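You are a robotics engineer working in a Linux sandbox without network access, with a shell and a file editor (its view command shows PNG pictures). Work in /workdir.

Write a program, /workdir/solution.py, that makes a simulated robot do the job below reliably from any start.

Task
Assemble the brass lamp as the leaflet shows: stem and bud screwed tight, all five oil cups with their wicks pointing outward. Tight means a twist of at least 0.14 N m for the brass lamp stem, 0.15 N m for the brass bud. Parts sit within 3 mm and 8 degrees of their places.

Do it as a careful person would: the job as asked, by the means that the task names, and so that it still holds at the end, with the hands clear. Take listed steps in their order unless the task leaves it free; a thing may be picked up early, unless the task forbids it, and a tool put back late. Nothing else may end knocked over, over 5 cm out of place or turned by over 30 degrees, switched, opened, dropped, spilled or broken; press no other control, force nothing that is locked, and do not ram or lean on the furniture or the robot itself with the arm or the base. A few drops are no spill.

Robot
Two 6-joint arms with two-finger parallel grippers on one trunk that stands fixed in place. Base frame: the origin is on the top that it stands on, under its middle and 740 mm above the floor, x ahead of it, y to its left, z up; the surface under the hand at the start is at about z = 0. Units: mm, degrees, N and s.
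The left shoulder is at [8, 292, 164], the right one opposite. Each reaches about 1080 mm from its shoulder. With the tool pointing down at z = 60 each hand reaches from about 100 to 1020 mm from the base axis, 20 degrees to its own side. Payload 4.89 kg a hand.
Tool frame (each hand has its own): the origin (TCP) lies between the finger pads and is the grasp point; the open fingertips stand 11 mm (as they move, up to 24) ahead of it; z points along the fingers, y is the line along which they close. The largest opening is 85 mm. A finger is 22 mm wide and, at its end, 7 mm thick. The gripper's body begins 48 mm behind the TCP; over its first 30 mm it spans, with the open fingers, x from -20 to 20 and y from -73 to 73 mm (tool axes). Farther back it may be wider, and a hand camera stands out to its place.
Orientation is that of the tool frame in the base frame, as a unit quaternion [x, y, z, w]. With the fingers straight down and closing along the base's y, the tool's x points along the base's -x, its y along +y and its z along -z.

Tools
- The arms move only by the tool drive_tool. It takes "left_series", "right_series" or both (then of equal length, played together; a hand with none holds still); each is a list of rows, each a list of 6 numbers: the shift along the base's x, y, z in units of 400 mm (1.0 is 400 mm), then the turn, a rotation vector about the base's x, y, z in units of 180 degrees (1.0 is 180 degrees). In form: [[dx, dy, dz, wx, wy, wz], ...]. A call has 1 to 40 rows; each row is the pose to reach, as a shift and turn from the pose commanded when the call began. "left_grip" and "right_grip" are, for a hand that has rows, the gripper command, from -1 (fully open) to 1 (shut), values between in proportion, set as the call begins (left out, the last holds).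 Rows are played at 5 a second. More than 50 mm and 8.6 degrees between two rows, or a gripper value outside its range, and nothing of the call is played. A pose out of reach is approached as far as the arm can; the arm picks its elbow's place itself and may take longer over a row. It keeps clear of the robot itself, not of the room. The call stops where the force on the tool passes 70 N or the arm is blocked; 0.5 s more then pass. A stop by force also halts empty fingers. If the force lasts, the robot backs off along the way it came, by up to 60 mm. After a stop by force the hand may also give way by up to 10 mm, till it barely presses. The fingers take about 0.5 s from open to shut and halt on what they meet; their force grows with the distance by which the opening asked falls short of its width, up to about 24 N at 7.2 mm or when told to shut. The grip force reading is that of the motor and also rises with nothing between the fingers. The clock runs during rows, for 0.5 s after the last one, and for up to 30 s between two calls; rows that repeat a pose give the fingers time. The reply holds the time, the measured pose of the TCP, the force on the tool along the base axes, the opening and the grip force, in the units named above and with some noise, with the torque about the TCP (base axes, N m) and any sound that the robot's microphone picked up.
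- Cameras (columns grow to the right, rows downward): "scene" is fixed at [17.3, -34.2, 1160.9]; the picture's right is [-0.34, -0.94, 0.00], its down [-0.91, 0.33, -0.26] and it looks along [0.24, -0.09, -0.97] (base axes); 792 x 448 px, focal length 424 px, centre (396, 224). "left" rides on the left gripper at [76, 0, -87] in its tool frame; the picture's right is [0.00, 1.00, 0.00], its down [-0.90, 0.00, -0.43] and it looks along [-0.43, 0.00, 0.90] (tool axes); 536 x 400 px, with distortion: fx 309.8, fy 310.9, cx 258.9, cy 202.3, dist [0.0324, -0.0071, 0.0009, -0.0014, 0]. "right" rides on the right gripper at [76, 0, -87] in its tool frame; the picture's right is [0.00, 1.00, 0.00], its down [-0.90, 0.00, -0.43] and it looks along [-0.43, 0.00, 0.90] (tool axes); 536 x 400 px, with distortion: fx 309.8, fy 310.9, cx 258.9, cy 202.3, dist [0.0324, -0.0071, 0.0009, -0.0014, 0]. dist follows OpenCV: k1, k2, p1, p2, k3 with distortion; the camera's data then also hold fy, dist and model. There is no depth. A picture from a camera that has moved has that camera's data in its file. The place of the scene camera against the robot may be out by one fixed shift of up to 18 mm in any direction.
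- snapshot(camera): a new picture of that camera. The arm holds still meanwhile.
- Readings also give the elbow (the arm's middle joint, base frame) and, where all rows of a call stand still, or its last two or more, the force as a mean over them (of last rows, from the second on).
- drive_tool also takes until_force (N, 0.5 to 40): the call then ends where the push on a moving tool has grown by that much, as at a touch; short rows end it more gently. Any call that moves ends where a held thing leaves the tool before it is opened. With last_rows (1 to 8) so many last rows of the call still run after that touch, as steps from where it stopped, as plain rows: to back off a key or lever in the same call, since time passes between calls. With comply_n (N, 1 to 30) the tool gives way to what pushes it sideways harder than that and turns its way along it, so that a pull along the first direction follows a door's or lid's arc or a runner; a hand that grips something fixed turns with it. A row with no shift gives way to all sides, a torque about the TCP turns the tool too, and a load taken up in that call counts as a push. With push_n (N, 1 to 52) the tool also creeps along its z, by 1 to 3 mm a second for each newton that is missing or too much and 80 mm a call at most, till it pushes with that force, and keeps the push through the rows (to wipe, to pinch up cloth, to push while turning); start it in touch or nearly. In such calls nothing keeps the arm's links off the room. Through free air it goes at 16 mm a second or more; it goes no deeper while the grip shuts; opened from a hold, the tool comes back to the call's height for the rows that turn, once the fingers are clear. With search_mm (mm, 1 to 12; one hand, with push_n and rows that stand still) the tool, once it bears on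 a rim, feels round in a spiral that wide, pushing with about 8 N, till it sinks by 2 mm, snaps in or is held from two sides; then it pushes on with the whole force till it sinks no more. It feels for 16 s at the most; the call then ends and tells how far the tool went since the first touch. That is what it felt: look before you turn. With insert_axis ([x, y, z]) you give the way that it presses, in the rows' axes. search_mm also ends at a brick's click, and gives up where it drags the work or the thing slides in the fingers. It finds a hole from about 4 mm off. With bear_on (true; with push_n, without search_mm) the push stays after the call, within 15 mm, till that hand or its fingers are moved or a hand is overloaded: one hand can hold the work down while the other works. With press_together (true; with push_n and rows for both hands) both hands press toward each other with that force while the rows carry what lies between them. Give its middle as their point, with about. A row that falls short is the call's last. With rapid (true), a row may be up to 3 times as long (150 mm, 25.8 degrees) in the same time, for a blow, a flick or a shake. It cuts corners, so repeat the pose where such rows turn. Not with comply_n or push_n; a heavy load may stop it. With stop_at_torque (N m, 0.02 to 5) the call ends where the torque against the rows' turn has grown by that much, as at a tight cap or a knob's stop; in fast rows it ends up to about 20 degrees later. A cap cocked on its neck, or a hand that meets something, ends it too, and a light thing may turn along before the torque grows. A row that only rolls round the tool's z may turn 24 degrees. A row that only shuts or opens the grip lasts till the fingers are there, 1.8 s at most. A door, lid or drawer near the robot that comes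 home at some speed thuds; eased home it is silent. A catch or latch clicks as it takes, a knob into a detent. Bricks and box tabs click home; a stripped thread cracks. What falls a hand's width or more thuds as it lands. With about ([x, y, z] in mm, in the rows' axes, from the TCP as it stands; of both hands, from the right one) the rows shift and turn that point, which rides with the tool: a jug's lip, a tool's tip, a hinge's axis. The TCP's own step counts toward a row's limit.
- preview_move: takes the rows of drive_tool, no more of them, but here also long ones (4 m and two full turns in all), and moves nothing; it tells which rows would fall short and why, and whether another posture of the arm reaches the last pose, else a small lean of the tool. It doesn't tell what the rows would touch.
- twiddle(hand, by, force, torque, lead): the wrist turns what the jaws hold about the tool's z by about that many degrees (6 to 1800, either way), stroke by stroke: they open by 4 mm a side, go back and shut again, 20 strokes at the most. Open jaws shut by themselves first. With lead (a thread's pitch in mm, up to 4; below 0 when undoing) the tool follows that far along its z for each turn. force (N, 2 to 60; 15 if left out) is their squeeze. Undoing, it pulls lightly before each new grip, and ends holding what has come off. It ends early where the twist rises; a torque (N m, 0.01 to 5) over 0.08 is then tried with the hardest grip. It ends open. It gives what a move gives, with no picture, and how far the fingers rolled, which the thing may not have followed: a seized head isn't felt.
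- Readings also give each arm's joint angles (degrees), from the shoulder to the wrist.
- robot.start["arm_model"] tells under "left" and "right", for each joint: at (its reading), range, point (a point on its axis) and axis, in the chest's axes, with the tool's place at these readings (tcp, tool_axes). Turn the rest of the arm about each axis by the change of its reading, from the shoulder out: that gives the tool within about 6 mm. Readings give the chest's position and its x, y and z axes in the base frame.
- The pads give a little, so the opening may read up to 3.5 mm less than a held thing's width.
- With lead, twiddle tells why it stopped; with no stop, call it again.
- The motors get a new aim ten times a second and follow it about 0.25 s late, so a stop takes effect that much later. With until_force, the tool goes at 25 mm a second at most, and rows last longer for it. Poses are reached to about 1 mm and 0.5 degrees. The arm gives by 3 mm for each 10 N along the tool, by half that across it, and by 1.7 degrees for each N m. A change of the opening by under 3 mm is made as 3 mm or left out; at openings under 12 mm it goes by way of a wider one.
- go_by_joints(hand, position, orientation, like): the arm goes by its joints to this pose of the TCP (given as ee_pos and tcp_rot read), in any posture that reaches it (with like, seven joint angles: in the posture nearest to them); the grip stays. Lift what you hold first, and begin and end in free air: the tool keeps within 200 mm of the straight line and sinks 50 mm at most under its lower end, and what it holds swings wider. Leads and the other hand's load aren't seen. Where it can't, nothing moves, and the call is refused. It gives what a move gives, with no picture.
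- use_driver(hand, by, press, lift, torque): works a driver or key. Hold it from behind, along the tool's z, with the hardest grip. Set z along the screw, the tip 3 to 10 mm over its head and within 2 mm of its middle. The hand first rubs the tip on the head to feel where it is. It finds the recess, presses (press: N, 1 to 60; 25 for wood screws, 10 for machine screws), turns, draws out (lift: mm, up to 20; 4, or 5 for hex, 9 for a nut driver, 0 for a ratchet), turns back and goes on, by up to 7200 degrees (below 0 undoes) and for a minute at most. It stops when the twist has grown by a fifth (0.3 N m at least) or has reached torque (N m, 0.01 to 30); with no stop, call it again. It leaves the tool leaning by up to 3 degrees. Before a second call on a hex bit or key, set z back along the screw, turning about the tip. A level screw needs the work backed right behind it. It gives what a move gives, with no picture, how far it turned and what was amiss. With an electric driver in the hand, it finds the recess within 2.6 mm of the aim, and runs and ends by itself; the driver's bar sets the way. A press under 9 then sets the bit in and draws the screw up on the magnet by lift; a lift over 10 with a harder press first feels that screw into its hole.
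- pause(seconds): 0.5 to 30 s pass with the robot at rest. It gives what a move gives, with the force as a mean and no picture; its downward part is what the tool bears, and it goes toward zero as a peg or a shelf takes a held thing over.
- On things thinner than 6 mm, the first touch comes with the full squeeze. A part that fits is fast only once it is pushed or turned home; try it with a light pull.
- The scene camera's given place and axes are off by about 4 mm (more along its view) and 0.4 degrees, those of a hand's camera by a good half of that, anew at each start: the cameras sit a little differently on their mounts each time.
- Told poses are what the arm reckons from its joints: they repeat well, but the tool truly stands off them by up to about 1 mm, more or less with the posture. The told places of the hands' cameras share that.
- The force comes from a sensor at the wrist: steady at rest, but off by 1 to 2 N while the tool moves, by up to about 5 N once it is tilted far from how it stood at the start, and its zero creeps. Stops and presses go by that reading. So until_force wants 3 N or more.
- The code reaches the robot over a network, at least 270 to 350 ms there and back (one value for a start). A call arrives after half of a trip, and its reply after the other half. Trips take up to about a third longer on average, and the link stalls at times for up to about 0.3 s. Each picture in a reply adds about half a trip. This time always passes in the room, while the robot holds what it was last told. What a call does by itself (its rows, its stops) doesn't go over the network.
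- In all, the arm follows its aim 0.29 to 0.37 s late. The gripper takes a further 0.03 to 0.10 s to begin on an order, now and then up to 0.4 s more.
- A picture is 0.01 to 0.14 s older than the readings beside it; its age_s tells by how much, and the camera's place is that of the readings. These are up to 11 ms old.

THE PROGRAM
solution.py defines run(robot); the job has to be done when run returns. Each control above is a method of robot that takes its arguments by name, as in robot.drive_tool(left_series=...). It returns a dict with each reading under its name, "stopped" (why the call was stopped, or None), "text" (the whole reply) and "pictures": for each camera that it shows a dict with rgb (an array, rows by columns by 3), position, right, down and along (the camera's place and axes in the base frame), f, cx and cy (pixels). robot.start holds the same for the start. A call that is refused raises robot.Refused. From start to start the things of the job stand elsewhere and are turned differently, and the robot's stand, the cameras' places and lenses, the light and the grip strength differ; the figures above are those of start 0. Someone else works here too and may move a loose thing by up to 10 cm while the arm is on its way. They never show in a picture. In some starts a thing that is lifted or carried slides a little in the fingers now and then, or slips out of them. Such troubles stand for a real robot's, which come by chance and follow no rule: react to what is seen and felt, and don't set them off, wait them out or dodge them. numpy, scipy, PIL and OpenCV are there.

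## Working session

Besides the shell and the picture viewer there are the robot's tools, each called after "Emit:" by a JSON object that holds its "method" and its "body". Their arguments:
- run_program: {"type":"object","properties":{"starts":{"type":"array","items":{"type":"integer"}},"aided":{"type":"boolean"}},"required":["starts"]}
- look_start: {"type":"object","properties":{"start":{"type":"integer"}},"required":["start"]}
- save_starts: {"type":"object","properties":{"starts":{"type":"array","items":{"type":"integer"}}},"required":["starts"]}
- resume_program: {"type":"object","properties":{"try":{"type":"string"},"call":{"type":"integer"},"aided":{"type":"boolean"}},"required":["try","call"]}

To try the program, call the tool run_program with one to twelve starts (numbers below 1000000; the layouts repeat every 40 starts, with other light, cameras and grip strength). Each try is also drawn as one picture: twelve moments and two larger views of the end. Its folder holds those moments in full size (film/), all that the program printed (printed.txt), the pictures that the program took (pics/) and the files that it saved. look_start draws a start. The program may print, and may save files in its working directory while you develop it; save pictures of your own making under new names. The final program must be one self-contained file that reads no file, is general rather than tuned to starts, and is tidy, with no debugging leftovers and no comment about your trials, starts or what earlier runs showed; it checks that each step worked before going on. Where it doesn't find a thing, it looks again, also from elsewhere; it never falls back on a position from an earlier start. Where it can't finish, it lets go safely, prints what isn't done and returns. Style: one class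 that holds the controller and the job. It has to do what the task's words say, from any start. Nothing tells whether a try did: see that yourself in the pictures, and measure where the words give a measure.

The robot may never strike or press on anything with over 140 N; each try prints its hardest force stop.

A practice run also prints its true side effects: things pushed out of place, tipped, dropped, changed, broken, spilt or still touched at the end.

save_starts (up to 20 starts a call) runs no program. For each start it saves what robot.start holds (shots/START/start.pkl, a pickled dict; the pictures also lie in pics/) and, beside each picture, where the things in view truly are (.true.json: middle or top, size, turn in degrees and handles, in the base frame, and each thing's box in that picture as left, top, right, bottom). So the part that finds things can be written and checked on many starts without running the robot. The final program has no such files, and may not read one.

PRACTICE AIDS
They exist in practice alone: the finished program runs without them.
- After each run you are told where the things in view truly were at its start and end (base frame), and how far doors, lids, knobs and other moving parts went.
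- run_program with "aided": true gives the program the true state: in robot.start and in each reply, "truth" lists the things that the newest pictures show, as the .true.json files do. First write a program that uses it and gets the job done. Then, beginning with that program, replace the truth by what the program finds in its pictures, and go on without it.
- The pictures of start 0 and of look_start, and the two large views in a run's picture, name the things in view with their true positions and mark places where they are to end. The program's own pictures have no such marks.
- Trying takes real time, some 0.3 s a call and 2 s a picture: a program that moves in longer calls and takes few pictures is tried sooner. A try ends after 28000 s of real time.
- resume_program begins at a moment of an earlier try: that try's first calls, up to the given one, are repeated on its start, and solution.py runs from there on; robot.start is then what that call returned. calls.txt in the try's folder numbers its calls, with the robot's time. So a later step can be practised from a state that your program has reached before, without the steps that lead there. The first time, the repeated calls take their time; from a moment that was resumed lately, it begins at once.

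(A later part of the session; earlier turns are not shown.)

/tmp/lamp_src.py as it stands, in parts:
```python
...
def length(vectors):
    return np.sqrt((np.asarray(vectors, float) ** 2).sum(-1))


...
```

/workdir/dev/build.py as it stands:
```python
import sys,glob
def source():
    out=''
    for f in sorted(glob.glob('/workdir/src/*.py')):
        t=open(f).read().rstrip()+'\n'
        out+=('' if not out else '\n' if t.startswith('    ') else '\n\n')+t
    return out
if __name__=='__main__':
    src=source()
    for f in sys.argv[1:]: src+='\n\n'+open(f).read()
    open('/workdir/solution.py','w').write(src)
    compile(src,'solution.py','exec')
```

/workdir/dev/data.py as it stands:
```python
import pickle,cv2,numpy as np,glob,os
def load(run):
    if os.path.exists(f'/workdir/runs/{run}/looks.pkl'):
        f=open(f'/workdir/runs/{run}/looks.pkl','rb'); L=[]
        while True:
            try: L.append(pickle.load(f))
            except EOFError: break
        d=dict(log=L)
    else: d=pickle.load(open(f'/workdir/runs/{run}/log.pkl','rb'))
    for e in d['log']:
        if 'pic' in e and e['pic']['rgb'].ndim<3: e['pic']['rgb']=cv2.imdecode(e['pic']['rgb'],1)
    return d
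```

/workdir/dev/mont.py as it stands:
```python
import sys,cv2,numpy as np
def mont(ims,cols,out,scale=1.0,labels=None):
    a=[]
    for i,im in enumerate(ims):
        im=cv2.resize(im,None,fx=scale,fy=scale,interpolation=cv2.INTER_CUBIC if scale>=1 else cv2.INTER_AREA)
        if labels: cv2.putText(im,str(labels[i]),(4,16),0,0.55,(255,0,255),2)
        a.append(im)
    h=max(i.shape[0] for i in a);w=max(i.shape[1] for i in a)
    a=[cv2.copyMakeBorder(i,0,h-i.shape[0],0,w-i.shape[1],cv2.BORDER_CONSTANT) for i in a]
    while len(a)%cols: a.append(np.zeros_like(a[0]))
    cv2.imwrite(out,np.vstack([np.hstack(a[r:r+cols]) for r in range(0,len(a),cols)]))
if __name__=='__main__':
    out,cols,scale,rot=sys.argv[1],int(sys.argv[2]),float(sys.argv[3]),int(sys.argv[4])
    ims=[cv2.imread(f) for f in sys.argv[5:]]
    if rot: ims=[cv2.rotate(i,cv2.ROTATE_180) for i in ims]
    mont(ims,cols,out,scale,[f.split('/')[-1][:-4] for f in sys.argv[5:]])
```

```bash
cd /workdir; for s in 8 15 20 38 2 7 17; do echo "== $s"; awk '$1>120' runs/021_start$s/trace.txt | grep -E "examine =|plan|play|set_jaws|drag|fit =|pick =|travel" | cut -c1-135 | sed -E 's/ +/ /g'; done
```

```text
== 8
 157 49 examine = cup[ 169.9 -345.1 2.1] lean 47.2 yaw 94.1 <truth [164.0, -332.0, 9.0] tilt 47>
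 157 50 plan () = plan(right sw0 cost 47 pitch -15 w5 op16 table_seats)
 157 50 > pick cup[ 169.9 -345.1 2.1] lean 47.2 yaw 94.1 <truth [164.0, -332.0, 9.0] tilt 47>, plan(right sw0 cost 47 pitch -15 w5
 157 50 > reach_for cup[ 169.9 -345.1 2.1] lean 47.2 yaw 94.1 <truth [164.0, -332.0, 9.0] tilt 47>, plan(right sw0 cost 47 pitch 
 171 51 fit = cup[ 168.5 -344.4 2. ] lean 45.3 yaw 96.1 q 0.39 e 73 <truth [164.0, -332.0, 9.0] tilt 47>
 179 51 set_jaws (right, 0) = None | [163.4, -325.4, 47.0] F [-0.7, 1.3, -0.9] op 0.0 
 181 51 set_jaws (right, 16) = None | [162.7, -326.2, 47.2] F [-1.0, 1.5, -0.4] op 15.8 
 183 51 pick = False
 194 52 examine = cup[ 341.7 -462. 1.9] lean 46.5 yaw 160.8 <truth [330.0, -467.0, 9.0] tilt 47>
 194 52 plan () = plan(right sw0 cost 36 pitch 30 w5 op16 table_seats)
 194 52 > pick cup[ 341.7 -462. 1.9] lean 46.5 yaw 160.8 <truth [330.0, -467.0, 9.0] tilt 47>, plan(right sw0 cost 36 pitch 30 w5
 194 52 > reach_for cup[ 341.7 -462. 1.9] lean 46.5 yaw 160.8 <truth [330.0, -467.0, 9.0] tilt 47>, plan(right sw0 cost 36 pitch
 199 52 fit = cup[ 341.9 -461.9 2. ] lean 46.3 yaw 161.0 q 0.55 e 174 <truth [330.0, -467.0, 9.0] tilt 47>
 205 52 play (right, [16]) = False | [323.5, -474.5, 57.9] F [0.6, 0.0, -0.1] op 15.8 es on the row's line, as far along as the too
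 207 52 pick = False
== 15
 129 44 examine = cup[ 315.3 -181. 1.6] lean 46.8 yaw 178.1 <truth [302.0, -177.0, 9.0] tilt 47>
 129 44 plan () = plan(left sw0 cost 35 pitch 30 w5 op16 table_seats)
 129 44 > pick cup[ 315.3 -181. 1.6] lean 46.8 yaw 178.1 <truth [302.0, -177.0, 9.0] tilt 47>, plan(left sw0 cost 35 pitch 30 w5 
 129 44 > reach_for cup[ 315.3 -181. 1.6] lean 46.8 yaw 178.1 <truth [302.0, -177.0, 9.0] tilt 47>, plan(left sw0 cost 35 pitch 
 134 44 fit = cup[ 315.3 -180.9 1.4] lean 46.7 yaw 178.3 q 0.57 e 184 <truth [302.0, -177.0, 9.0] tilt 47>
 140 44 play (left, [16]) = False | [298.0, -149.1, 49.4] F [0.4, -0.5, -0.5] op 15.6 es on the row's line, as far along as the too
 142 44 pick = False
 156 46 examine = cup[ 409.1 -439.3 2.1] lean 47.2 yaw -109.5 <truth [400.0, -451.0, 9.0] tilt 47>
 156 46 plan () = plan(right sw0 cost 33 pitch -15 w5 op16 table_seats)
 156 46 > pick cup[ 409.1 -439.3 2.1] lean 47.2 yaw -109.5 <truth [400.0, -451.0, 9.0] tilt 47>, plan(right sw0 cost 33 pitch -15 
 156 46 > reach_for cup[ 409.1 -439.3 2.1] lean 47.2 yaw -109.5 <truth [400.0, -451.0, 9.0] tilt 47>, plan(right sw0 cost 33 pitc
 162 46 fit = cup[ 408.9 -439.3 2.2] lean 47.6 yaw -109.5 q 0.52 e 140 <truth [400.0, -451.0, 9.0] tilt 47>
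 168 46 play (right, [16]) = False | [401.1, -472.1, 49.7] F [-1.9, -0.3, 0.7] op 15.6 es on the row's line, as far along as the to
 170 46 pick = False
== 20
 124 43 examine = cup[ 374. -103.6 1.8] lean 47.7 yaw -128.7 <truth [371.0, -95.0, 15.0] tilt 47>
 124 43 plan () = plan(left sw0 cost 32 pitch 30 w5 op16 table_seats)
 124 43 > pick cup[ 374. -103.6 1.8] lean 47.7 yaw -128.7 <truth [371.0, -95.0, 15.0] tilt 47>, plan(left sw0 cost 32 pitch 30 w5
 124 43 > reach_for cup[ 374. -103.6 1.8] lean 47.7 yaw -128.7 <truth [371.0, -95.0, 15.0] tilt 47>, plan(left sw0 cost 32 pitch
 129 43 fit = cup[ 374. -103.5 2.1] lean 47.9 yaw -128.6 q 0.55 e 177 <truth [371.0, -95.0, 15.0] tilt 47>
 137 43 set_jaws (left, 0) = None | [390.8, -72.8, 34.4] F [-1.4, -0.7, -0.2] op 0.0 
 139 43 set_jaws (left, 16) = None | [390.8, -72.8, 34.3] F [-1.3, -0.8, -0.3] op 15.9 
 141 43 pick = False
 160 45 examine = cup[ 181.7 -351.4 1.6] lean 47.5 yaw -77.7 <truth [177.0, -363.0, 9.0] tilt 47>
 160 45 plan () = None
 160 45 > drag cup[ 181.7 -351.4 1.6] lean 47.5 yaw -77.7 <truth [177.0, -363.0, 9.0] tilt 47>
 171 45 play (left, [25]) = False | [184.4, -353.4, 59.8] F [-0.9, -0.4, -0.1] op 0.0 es on the row's line, as far along as the tool
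 174 45 play (left, [11]) = False | [166.5, -329.2, 47.2] F [-1.3, -0.3, -0.5] op 0.0 
 209 48 drag = True
== 38
 141 43 examine = cup[ 170.1 -285.3 1.2] lean 47.0 yaw -57.8 <truth [162.0, -290.0, 14.0] tilt 47>
 141 43 plan () = plan(left sw1 cost 143 pitch -30 w5 op16 table_seats)
 141 43 > pick cup[ 170.1 -285.3 1.2] lean 47.0 yaw -57.8 <truth [162.0, -290.0, 14.0] tilt 47>, plan(left sw1 cost 143 pitch -30 
 141 43 > reach_for cup[ 170.1 -285.3 1.2] lean 47.0 yaw -57.8 <truth [162.0, -290.0, 14.0] tilt 47>, plan(left sw1 cost 143 pitc
 147 43 play (left, [16]) = False | [129.5, -277.6, 95.0] F [-0.7, -0.4, -0.5] op 15.7 
 147 43 travel (left, pose[ 127.3 -277. 96.5] tilt 17, 16) = False | [129.5, -277.6, 95.0] F [-0.7, -0.4, -0.5] op 15.7 
 147 43 pick = False
== 2
 132 45 examine = cup[ 307.8 -442.8 1.9] lean 47.4 yaw -119.4 <truth [297.0, -453.0, 9.0] tilt 47>
 132 46 plan () = plan(right sw0 cost 75 pitch 30 w5 op16 table_seats)
 132 46 > pick cup[ 307.8 -442.8 1.9] lean 47.4 yaw -119.4 <truth [297.0, -453.0, 9.0] tilt 47>, plan(right sw0 cost 75 pitch 30 w
 132 46 > reach_for cup[ 307.8 -442.8 1.9] lean 47.4 yaw -119.4 <truth [297.0, -453.0, 9.0] tilt 47>, plan(right sw0 cost 75 pitc
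 150 47 fit = cup[ 307.4 -442.8 1.9] lean 48.2 yaw -120.2 q 0.40 e 110 <truth [297.0, -453.0, 9.0] tilt 47>
 156 47 play (right, [17]) = False | [299.2, -476.0, 40.9] F [-0.4, -4.1, -0.6] op 16.0 es on the row's line, as far along as the t
 159 47 pick = False
== 7
 128 44 examine = cup[ 327.5 -182.6 2.2] lean 47.6 yaw -17.8 <truth [330.0, -173.0, 14.0] tilt 47>
 128 44 plan () = plan(left sw0 cost 31 pitch 30 w5 op16 table_seats)
 128 44 > pick cup[ 327.5 -182.6 2.2] lean 47.6 yaw -17.8 <truth [330.0, -173.0, 14.0] tilt 47>, plan(left sw0 cost 31 pitch 30 w5
 128 44 > reach_for cup[ 327.5 -182.6 2.2] lean 47.6 yaw -17.8 <truth [330.0, -173.0, 14.0] tilt 47>, plan(left sw0 cost 31 pitch
 131 44 fit = cup[ 327.6 -182.4 2. ] lean 47.2 yaw -18.0 q 0.56 e 174 <truth [330.0, -173.0, 14.0] tilt 47>
 137 44 play (left, [16]) = False | [308.1, -156.4, 52.9] F [0.5, 0.5, 0.5] op 16.0 es on the row's line, as far along as the tool 
 139 44 pick = False
== 17
 136 44 examine = cup[ 173.7 -358.4 1.4] lean 48.3 yaw 98.1 <truth [159.0, -355.0, 9.0] tilt 47>
 136 45 plan () = plan(left sw1 cost 148 pitch -30 w5 op16 table_seats)
 136 45 > pick cup[ 173.7 -358.4 1.4] lean 48.3 yaw 98.1 <truth [159.0, -355.0, 9.0] tilt 47>, plan(left sw1 cost 148 pitch -30 w5
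 136 45 > reach_for cup[ 173.7 -358.4 1.4] lean 48.3 yaw 98.1 <truth [159.0, -355.0, 9.0] tilt 47>, plan(left sw1 cost 148 pitch 
 154 45 fit = cup[ 173. -358.4 1.1] lean 47.5 yaw 98.1 q 0.21 e 23 <truth [159.0, -355.0, 9.0] tilt 47>
 154 45 pick = False
 186 47 examine = cup[ 176.6 -256.3 1.7] lean 47.4 yaw -163.4 <truth [162.0, -258.0, 9.0] tilt 47>
 186 47 plan () = plan(right sw0 cost 54 pitch 30 w5 op16 table_seats)
 186 47 > pick cup[ 176.6 -256.3 1.7] lean 47.4 yaw -163.4 <truth [162.0, -258.0, 9.0] tilt 47>, plan(right sw0 cost 54 pitch 30 w
 186 47 > reach_for cup[ 176.6 -256.3 1.7] lean 47.4 yaw -163.4 <truth [162.0, -258.0, 9.0] tilt 47>, plan(right sw0 cost 54 pitc
 201 48 fit = cup[ 176.9 -257. 1.6] lean 47.5 yaw -159.8 q 0.35 e 86 <truth [162.0, -258.0, 9.0] tilt 47>
 208 48 play (right, [17]) = False | [158.3, -254.7, 47.8] F [0.7, -1.3, -1.4] op 16.1 es on the row's line, as far along as the to
 211 48 pick = False
 221 49 examine = cup[ 325.1 -164.3 2.2] lean 47.9 yaw 141.9 <truth [321.0, -150.0, 9.0] tilt 47>
 221 49 plan () = plan(right sw0 cost 32 pitch -30 w5 op16 table_seats)
 221 49 > pick cup[ 325.1 -164.3 2.2] lean 47.9 yaw 141.9 <truth [321.0, -150.0, 9.0] tilt 47>, plan(right sw0 cost 32 pitch -30 w
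 221 49 > reach_for cup[ 325.1 -164.3 2.2] lean 47.9 yaw 141.9 <truth [321.0, -150.0, 9.0] tilt 47>, plan(right sw0 cost 32 pitch
 226 50 fit = cup[ 325.1 -164.2 1.7] lean 47.7 yaw 142.1 q 0.44 e 112 <truth [321.0, -150.0, 9.0] tilt 47>
 232 50 play (right, [16]) = False | [340.4, -132.7, 46.1] F [-0.1, -0.2, -0.7] op 16.1 es on the row's line, as far along as the t
 234 50 pick = False
```

```bash
cd /workdir && cat > dev/moved.py <<'EOF'
exec(open('/workdir/dev/lib.py').read())
for run in sys.argv[1:]:
    L=load(run)['log']; last={}
    for i,e in enumerate(L):
        for t in e['truth']:
            if 'cup' in t['name'] and 'board' not in t['name']: continue
            k=t['name']; c=np.array(t['centre'])
            if k in last and length(c-last[k][0])>3 and not (e['held'] and e['held'][0] in k) and c[2]<100 and last[k][0][2]<100: print(run,k,last[k],'->',c,i,round(e['reading']['time']),e['tag'],e['cam'],e['reading'][e['cam']+'_ee_pos'])
            last[k]=(c,i,round(e['reading']['time']))
EOF
python3 dev/moved.py 021_start17 021_start2 021_start8 020_start24 020_start8 020_start15 020_start9; cut -c1-140 runs/021_start17/trace.txt | grep -E "look #|track|survey"; cat runs/021_start17/calls.txt | head -40 | cut -c1-100
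```

```text
   3    0 > survey (72,60)
  12    1  look #0 left pose[262.3 191.7 410. ] tilt 1
  17    1  look #1 left pose[260.1 327.8 409.8] tilt 0
  21    1  look #2 left pose[358.8 -27.9 409.3] tilt 0
  27    1  look #3 left pose[226.4 -53.7 410.1] tilt 0
  31    1  look #4 left pose[ 270.9 -244.2  385. ] tilt 12
  40    1  look #5 right pose[ 286.1 -477.   409.2] tilt 0
  46    2   look #6 right pose[285.6 -22.5 174.3] tilt 2
  50    2   look #7 right pose[276.8 -18.1 175. ] tilt 3
  55    2   look #8 right pose[280.4 -10.4 174.5] tilt 3
  68    3   look #9 right pose[289.2 -16.8 174.8] tilt 2
  68    4   track () = lamp1[281.3 -18.4   0.1] lean 0.0 yaw 0.0 q 0.45 e 448 <err [1.3 0.6 0.1]>
  80    4   look #10 left pose[285.9 -14.9 175.2] tilt 3
  84    5   look #11 left pose[277.5 -13.  175.3] tilt 2
  89    5   look #12 left pose[274.7 -20.3 174.7] tilt 2
  93    5   look #13 left pose[280.5 -25.2 175.7] tilt 3
  93    6   track () = lamp1[280.8 -17.9   0.1] lean 0.0 yaw -0.0 q 0.44 e 434 <err [0.8 1.1 0.1]>
  93   43 survey = True
 132   43   look #14 left pose[ 188.  -329.7   87.3] tilt 40
 136   43   look #15 left pose[ 220.2 -376.9  137.9] tilt 27
 154   45   look #16 left pose[ 135.3 -324.7   92.5] tilt 36
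 170   45   look #17 left pose[ 180.8 -247.9   93.7] tilt 27
 186   46   look #18 left pose[ 162.9 -256.9   96.7] tilt 14
 201   48   look #19 right pose[ 130.3 -228.8   92. ] tilt 41
 215   48   look #20 right pose[ 325.4 -150.1   94.5] tilt 14
 221   48   look #21 right pose[ 323.3 -149.3   94.4] tilt 14
 226   49   look #22 right pose[ 339.4 -118.4   94.7] tilt 18
1 1.7 s drive_tool
2 3.4 s drive_tool
3 6.5 s drive_tool
4 9.0 s drive_tool
5 11.8 s drive_tool
6 12.1 s snapshot
7 17.1 s drive_tool
8 17.5 s snapshot
9 21.4 s drive_tool
10 21.9 s snapshot
11 27.0 s drive_tool
12 27.3 s snapshot
13 30.7 s drive_tool
14 31.1 s snapshot
15 36.6 s drive_tool
16 39.8 s drive_tool
17 40.1 s snapshot
18 45.8 s drive_tool
19 46.2 s snapshot
20 50.5 s drive_tool
21 51.0 s snapshot
22 55.0 s drive_tool
23 55.3 s snapshot
24 63.6 s drive_tool
25 68.1 s drive_tool
26 68.5 s snapshot
27 74.7 s drive_tool
28 79.9 s drive_tool
29 80.4 s snapshot
30 84.3 s drive_tool
31 84.6 s snapshot
32 88.6 s drive_tool
33 88.9 s snapshot
34 92.9 s drive_tool
35 93.2 s snapshot
36 129.1 s drive_tool
37 132.1 s drive_tool
38 132.5 s snapshot
39 135.9 s drive_tool
40 136.3 s snapshot
```

```bash
cd /workdir && wc -l src/*.py dev/*.py && cat src/d_motion.py
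```

```text
   207 src/a_geometry.py
   138 src/b_shapes.py
   415 src/c_vision.py
   263 src/d_motion.py
   530 src/e_job.py
    19 dev/an1.py
    43 dev/base.py
    22 dev/brief.py
    12 dev/build.py
    87 dev/bundle.py
    39 dev/c1.py
   103 dev/c2.py
    11 dev/c3.py
    12 dev/data.py
    26 dev/e1.py
    37 dev/e2.py
    32 dev/e3.py
    34 dev/e4.py
    47 dev/e5.py
    46 dev/e6.py
    25 dev/fake.py
    25 dev/geo.py
    33 dev/kin.py
    52 dev/lib.py
    16 dev/mont.py
     9 dev/moved.py
    95 dev/old_shapes.py
    34 dev/plantest.py
    77 dev/trace.py
    34 dev/truth.py
    15 dev/w1.py
    19 dev/x1.py
  2557 total
# ---------------------------------------------------------------- ways to hold a part

# For each family of grips: the height on the part at which the pads touch, the width there, the openings to come
# with, how far the fingertips may reach past that height, the headings of the jaws with how far their middle lies
# off the part's axis, and how much the family is disliked. A cup is taken across its bowl, along its spout, by its
# pin or by its wall.
ALL_ROUND = [(angle, 0) for angle in range(0, 360, 15)]
WALL = 5
GRIP_FAMILIES = {
    "stem": [(66, 30, (48,), (18, 11, 6), ALL_ROUND, 0)],
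    "bracket": [(20, 30, (48,), (6, 2), ALL_ROUND, 0)],
    "bud": [(20, 26, (44, 37), (11, 7, 3), ALL_ROUND, 0)],
    "cup": [(26, 42, (58, 51), (15, 10, 5), [(angle, 0) for angle, _ in ALL_ROUND if abs(wrap(angle, 180)) <= 45], 0),
            (26, 51, (66, 60), (15, 10, 5), [(90, -4.5), (270, 4.5)], 12),
            (5, 8, (24,), (4,), ALL_ROUND[::2], 40),
            (26, WALL, (16,), (4,), [(angle - side * 90, side * 18) for angle in range(60, 301, 20) for side in (-1, 1)], 25)],
}


@functools.cache
def grips_for(kind):
    """The ways to hold a part, each with the tool's pose in the part's frame."""
    grips, top = [], shape_of(kind).skin[:, 2].max()
    for height, width, openings, bites, headings, dislike in GRIP_FAMILIES[kind]:
        pitches = range(-45, 46, 15) if width == WALL else range(-180, 180, 15)
        for opening, bite, (angle, aside), pitch in itertools.product(openings, bites, headings, pitches):
            pose = turn(Z, angle) @ shift(0, aside, height) @ turn(Y, pitch) @ DOWN
            beside_spout = abs(wrap(angle, 180)) ** 2 / 300 if kind == "cup" and width == 42 else 0
            grips.append(SimpleNamespace(
                pose=pose @ shift(0, 0, bite - fingertip(width)), width=width, opening=opening, pitch=pitch,
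                advance=fingertip(width) - fingertip(opening), way=max(bite + top - height + 22, 60),
                cost=dislike + beside_spout + (pitch / 15) ** 2 + bites[0] - bite + openings[0] - opening))
    return grips


# ---------------------------------------------------------------- the job

PARTS = ("stem", "bracket", "bud") + ("cup",) * 5
THREADED, PITCH = ("stem", "bud"), 1.25
RUN_DOWN_TORQUE, FINAL_TORQUE = 0.2, 0.26
# Heights over its seat at which a part stands on the rim, is surely in the hole, and is as deep as it goes unturned.
DEPTHS = {"stem": (11, 8, 5.5), "bracket": (36, 20, 0), "bud": (10, 7.7, 5.5), "cup": (11.4, 8, 0)}
FEELING = [radius * level(angle)[:2] for radius, angles in
           ((0, [0]), (1.3, (0, 180, 60, 240, 120, 300)), (2.4, range(30, 390, 40))) for angle in angles]

# The qualities of fit that are asked for, and how far things may be from where they are expected.
LIKELY, GOOD, SURE = 0.22, 0.3, 0.4
ON_TABLE = np.array([0.1, 0.1, 4, 2, 2, 0.4])
GRIPPED, SLID = np.array([0.5, 1, 1.5, 1, 0.8, 0.25]), np.array([4, 6, 6, 5, 0.8, 3])
TABLE = (np.arange(-150, 800, 6), np.arange(-800, 800, 6), (10, 20, 30, 42))
OVERVIEW = [(300, 260, 20), (300, -80, 20), (300, -400, 20)]
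NOOKS = [(80, -170, 20), (520, -330, 20), (200, -560, 20), (470, 0, 20), (100, 170, 20), (520, 330, 20), (200, 520, 20),
         (-60, -250, 20), (-60, 250, 20)]

ROBOT_GAP, ROOM_GAP = 42.0, 25.0
TIGHT = (1.5, 5.0)
PARKED = np.array([0.0, -5.0, 52.0, 47.0, 90.0, 0.0])
SWINGS = (0.0, 60.0)
# Ever wider sideways shifts for the first and the last leg of a route.
DETOURS = np.random.default_rng(0).normal(size=(90, 2, 2)) * 190 * np.linspace(0, 1, 90)[:, None, None] ** 0.4


class LampAssembler:
    """Drives the two arms, keeps track of what stands on the table and assembles the lamp."""

    def __init__(self, robot):
        self.robot = robot
        self.reading = robot.start
        self.scenery, self.loose, self.lamp = [], [], None
        self.active, self.swing = HANDS[0], 0
        self.arms = {}
        for hand in HANDS:
            base = np.add(robot.start["chest position"], robot.start["arm_model"][hand]["point"][0])
            self.arms[hand] = SimpleNamespace(
                side=-np.sign(base[1]), base=base, grip=None, gripped=None, held=None, mishaps=[],
                mount=invert(self.tool(hand)) @ camera_pose(robot.start["pictures"][hand]), correction=np.eye(4), slack=3.0)

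    # ------------------------------------------------------------ readings and plain moves

    def tool(self, hand):
        pose = shift(self.reading[hand + "_ee_pos"])
        pose[:3, :3] = Rotation.from_quat(self.reading[hand + "_tcp_rot"]).as_matrix()
        return pose

    def joints(self, hand):
        return np.delete(self.reading[hand + "_joint angles"], 2)

    def opening(self, hand):
        return self.reading[hand + "_opening"]

    def force(self, hand):
        return np.array(self.reading[hand + "_contact_force"])

    def play(self, hand, poses, opening=None, **options):
        """One call of drive_tool; tells whether the hand got to the last pose."""
        start = self.tool(hand)
        options[hand + "_series"] = [[*((pose[:3, 3] - start[:3, 3]) / 400), *(rotation_between(start, pose) / 180)]
                                     for pose in poses]
        if opening is not None:
            options[hand + "_grip"] = float(np.clip(1 - 2 * opening / FULL_OPENING, -1, 1))
        self.reading = self.robot.drive_tool(**options)
        end = self.tool(hand)
        return (not self.reading["stopped"] and length(end[:3, 3] - poses[-1][:3, 3]) < 4
                and length(rotation_between(end, poses[-1])) < 2.5)

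    def follow(self, hand, poses, **options):
        """Plays poses, and the way between them, in as many calls as they need."""
        poses = list(poses)
        while poses:
            start = self.tool(hand)
            poses[:1] = self.line(start, poses[0], 49)
            count = len(list(itertools.takewhile(lambda pose: length(rotation_between(start, pose)) < 165, poses[:40])))
            if not self.play(hand, poses[:count], **options):
                return False
            poses = poses[count:]
        return True

    @staticmethod
    def line(start, end, step=45.0):
        count = max(length(end[:3, 3] - start[:3, 3]) / step, length(rotation_between(start, end)) / 8, 1)
        return [blend(start, end, share) for share in np.linspace(0, 1, int(np.ceil(count)) + 1)[1:]]

    def slide(self, hand, goal, step, **options):
        """Moves a hand along a straight line, by a step each row."""
        return self.follow(hand, self.line(self.tool(hand), goal, step) + [goal], **options)

    def set_jaws(self, hand, opening):
        self.play(hand, [self.tool(hand)] * 3, opening)

    # ------------------------------------------------------------ keeping clear

    def things(self, but=None):
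        return [thing for thing in self.scenery + self.loose + [self.lamp] if thing and thing is not but]

    def room_distance(self, points, but=None):
        """The distance from points to the table, the wall behind it and the things on it, exact up to 100 mm."""
        wall = max([thing.pose[0, 3] + LEAFLET_DEPTH + 45 for thing in self.scenery if thing.kind == "leaflet"] + [700])
        distance = np.minimum(points[..., 2], wall - points[..., 0])
        for thing in self.things(but):
            near = length(points - middle_of(thing)) < thing.shape.size + 100
            distance[near] = np.minimum(distance[near], thing_distance(thing, points[near]))
        return distance

    def room_gap(self, hand, joints, opening, held=None, but=None):
        """For each posture, how far the arm, the gripper and its load stay from everything in the room."""
        at = arm_points(self.arms[hand], joints)
        points = gripper_points(round(opening))
        if held:
            points = np.vstack([points, carry(held.pose, held.shape.points[::2])])
        gap = self.room_distance(carry(at.tool, points), but).min(1)
        links = arm_links(at)[3:]
        centres = np.stack([np.linspace(start, end, 7, axis=1) for start, end, _ in links], 1)
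        radii = np.array([radius for _, _, radius in links])
        return np.minimum(gap, (self.room_distance(centres, but).min(2) - radii - 10).min(1))

    def robot_gap(self, hand, joints, opening, other_joints):
        """For each posture, how far the arm stays from its own root, the mast and the other arm."""
        at, other = arm_points(self.arms[hand], joints), arm_points(self.arms[OTHER[hand]], other_joints)
        links, counts = arm_links(at), (3, 8, 3, 8, 3, 3, 3)
        wide, half = 45 + 0.12 * opening, opening / 2
        balls = np.array([(0, 0, -65, 35), (0, wide, -60, 20), (0, -wide, -60, 20), (80, 0, -100, 30),
                          (0, half, -15, 18), (0, -half, -15, 18), (0, half, 10, 12), (0, -half, 10, 12)])
        centres = np.concatenate([np.linspace(start, end, count, axis=1) for (start, end, _), count in zip(links[2:], counts)]
                                 + [carry(at.tool, balls[:, :3])], 1)
        radii = np.hstack([np.repeat([radius for _, _, radius in links[2:]], counts), balls[:, 3]])
        other_hand = [(*carry(other.tool[0], ends), 30) for ends in
                      ([(0, 45, -60), (0, 45, 10)], [(0, -45, -60), (0, -45, 10)], [(0, 0, -100), (80, 0, -100)])]
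        gaps = [(capsule_distance(centres, *link) - radii).min(1) for link in MAST + arm_links(other) + other_hand]
        gaps += [(capsule_distance(centres[:, -17:], start[:, None], end[:, None], radius) - radii[-17:]).min(1)
                 for start, end, radius in links[:4]]
        return np.min(gaps, 0)

    def strain(self, hand, tools, opening, room, held=None, but=None):
        """How awkward each tool pose is, for each swing of the other arm; infinite where it can't be taken.

        Room is the least and the comfortable distance from the things around.
        """
        tools = np.reshape(tools, (-1, 4, 4))
        joints, good = arm_joints(self.arms[hand], tools)
        strain = np.full((len(SWINGS), len(tools)), np.inf)
        if good.any():
            gap = self.room_gap(hand, joints[good], opening, held, but)
            strain[:, good] = np.where(gap < room[0], np.inf, 15 * np.maximum(room[1] - gap, 0) / np.ptp(room))
            good = np.isfinite(strain[0])
        for k, swing in enumerate(SWINGS if good.any() else ()):
            gap = self.robot_gap(hand, joints[good], opening, self.parked(swing))
            strain[k, good] += np.where(gap < 18, np.inf, (np.maximum(52 - gap, 0) / 3) ** 2) + 8 * bool(swing)
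        for pose in self.arms[hand].mishaps:
            apart = length(tools[:, :3, 3] - pose[:3, 3]) / 40 + length((tools - pose)[:, :3, :3].reshape(-1, 9))
            strain += 60 * np.exp(-2 * apart ** 2)
        excess = joints[:, 0] / 2 - 25, np.abs(joints[:, 4] - 90) - 55, np.abs(joints[:, 5]) - 135
        return strain + np.maximum(excess, 0).sum(0)

    def route(self, hand, goal, opening):
        """Tool poses that lead to the goal by the joints, over or round whatever is in the way, or None."""
        start, routes = self.tool(hand), [(-np.inf, None)]
        heights = [0] + [height for height in (150, 210, 270, 340, 430, 540) if height > min(start[2, 3], goal[2, 3]) + 20]
        for asides, height in itertools.product(DETOURS, heights):
            ends = [shift(aside, max(height - pose[2, 3], 0)) @ pose for pose, aside in zip((start, goal), asides)]
            postures, reached = arm_joints(self.arms[hand], ends)
            if reached.all() or not (height or asides.any()):
                corners = [start, ends[0], *self.joint_line(hand, *postures), ends[1], goal]
                poses = [pose for a, b in zip(corners, corners[1:]) if not np.allclose(a, b) for pose in self.line(a, b, 49)]
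                routes.append((self.route_margin(hand, [start, *poses, goal], opening), poses + [goal]))
                if routes[-1][0] >= 0:
                    break
        margin, poses = max(routes, key=lambda entry: entry[0])
        return poses if margin > -10 else None

    def joint_line(self, hand, first, last):
        """The tool's poses, a row apart, between two postures."""
        fine = arm_points(self.arms[hand], np.linspace(first, last, 120)).tool
        turned = np.degrees(Rotation.from_matrix(fine[1:, :3, :3] @ fine[:-1, :3, :3].transpose(0, 2, 1)).magnitude())
        rows = np.cumsum(np.maximum(length(np.diff(fine[:, :3, 3], axis=0)) / 42, turned / 7.2))
        return fine[np.searchsorted(rows, np.linspace(0, rows[-1], int(rows[-1]) + 2)[1:-1]) + 1]

    def route_margin(self, hand, poses, opening):
        """How much room a route has to spare; near its ends it may be as tight as the poses it joins."""
        dense = np.array([pose for a, b in zip(poses, poses[1:]) for pose in (a, blend(a, b, 0.5))])
        joints, reached = arm_joints(self.arms[hand], dense)
        if not reached[2:].all():
            return -np.inf
        room = self.room_gap(hand, joints, opening, self.arms[hand].held)
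        robot = self.robot_gap(hand, joints, opening, self.joints(OTHER[hand]))
        from_start, to_goal = (length(dense[:, :2, 3] - dense[end, :2, 3]) for end in (0, -1))
        spare = room - np.minimum(ROOM_GAP, np.minimum(room[0] + from_start / 4, room[-1] + to_goal / 4) - 1)
        robot -= np.minimum(ROBOT_GAP, np.minimum(robot[0] + from_start / 8, robot[-1] + to_goal / 8) - 4)
        return min(np.where(room < 8, 10 * spare, spare).min(), robot.min())

    def travel(self, hand, goal, opening=None):
        """Moves a hand through free air; tells whether it got there, and remembers the goal if it didn't."""
        poses = self.route(hand, goal, max(opening or 0, self.opening(hand)))
        if poses and self.follow(hand, poses, opening=opening):
            return True
        self.arms[hand].mishaps.append(goal)
        return False

    @staticmethod
    def parked(swing):
        return PARKED + (swing, 0, 0, 0, 0, 0)

    def is_parked(self, hand, swing):
        return np.abs(self.joints(hand) - self.parked(swing))[:5].max() < 4

    def park(self, hand, swing=0.0):
        """Raises an arm out of the other's way, swung toward the middle by so many degrees."""
        for _ in range(3):
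            joints = self.parked(swing)
            joints[5] = np.clip(self.joints(hand)[5], -100, 100)
            if self.is_parked(hand, swing) or self.travel(hand, arm_points(self.arms[hand], joints).tool[0]):
                return True
            self.slide(hand, shift(0, 0, 30) @ self.tool(hand) @ shift(0, 0, -30), 5, until_force=10)
        return False

    def visit(self, hand, swing, goal, opening):
        """Takes a hand to a pose after the other arm has made room, with one of the SWINGS."""
        other = OTHER[hand]
        if not self.is_parked(other, SWINGS[swing]):
            if not (self.park(self.active) and self.park(OTHER[self.active]) and self.park(other, SWINGS[swing])):
                return False
        self.active, self.swing = hand, swing
        return self.travel(hand, goal, opening)
```

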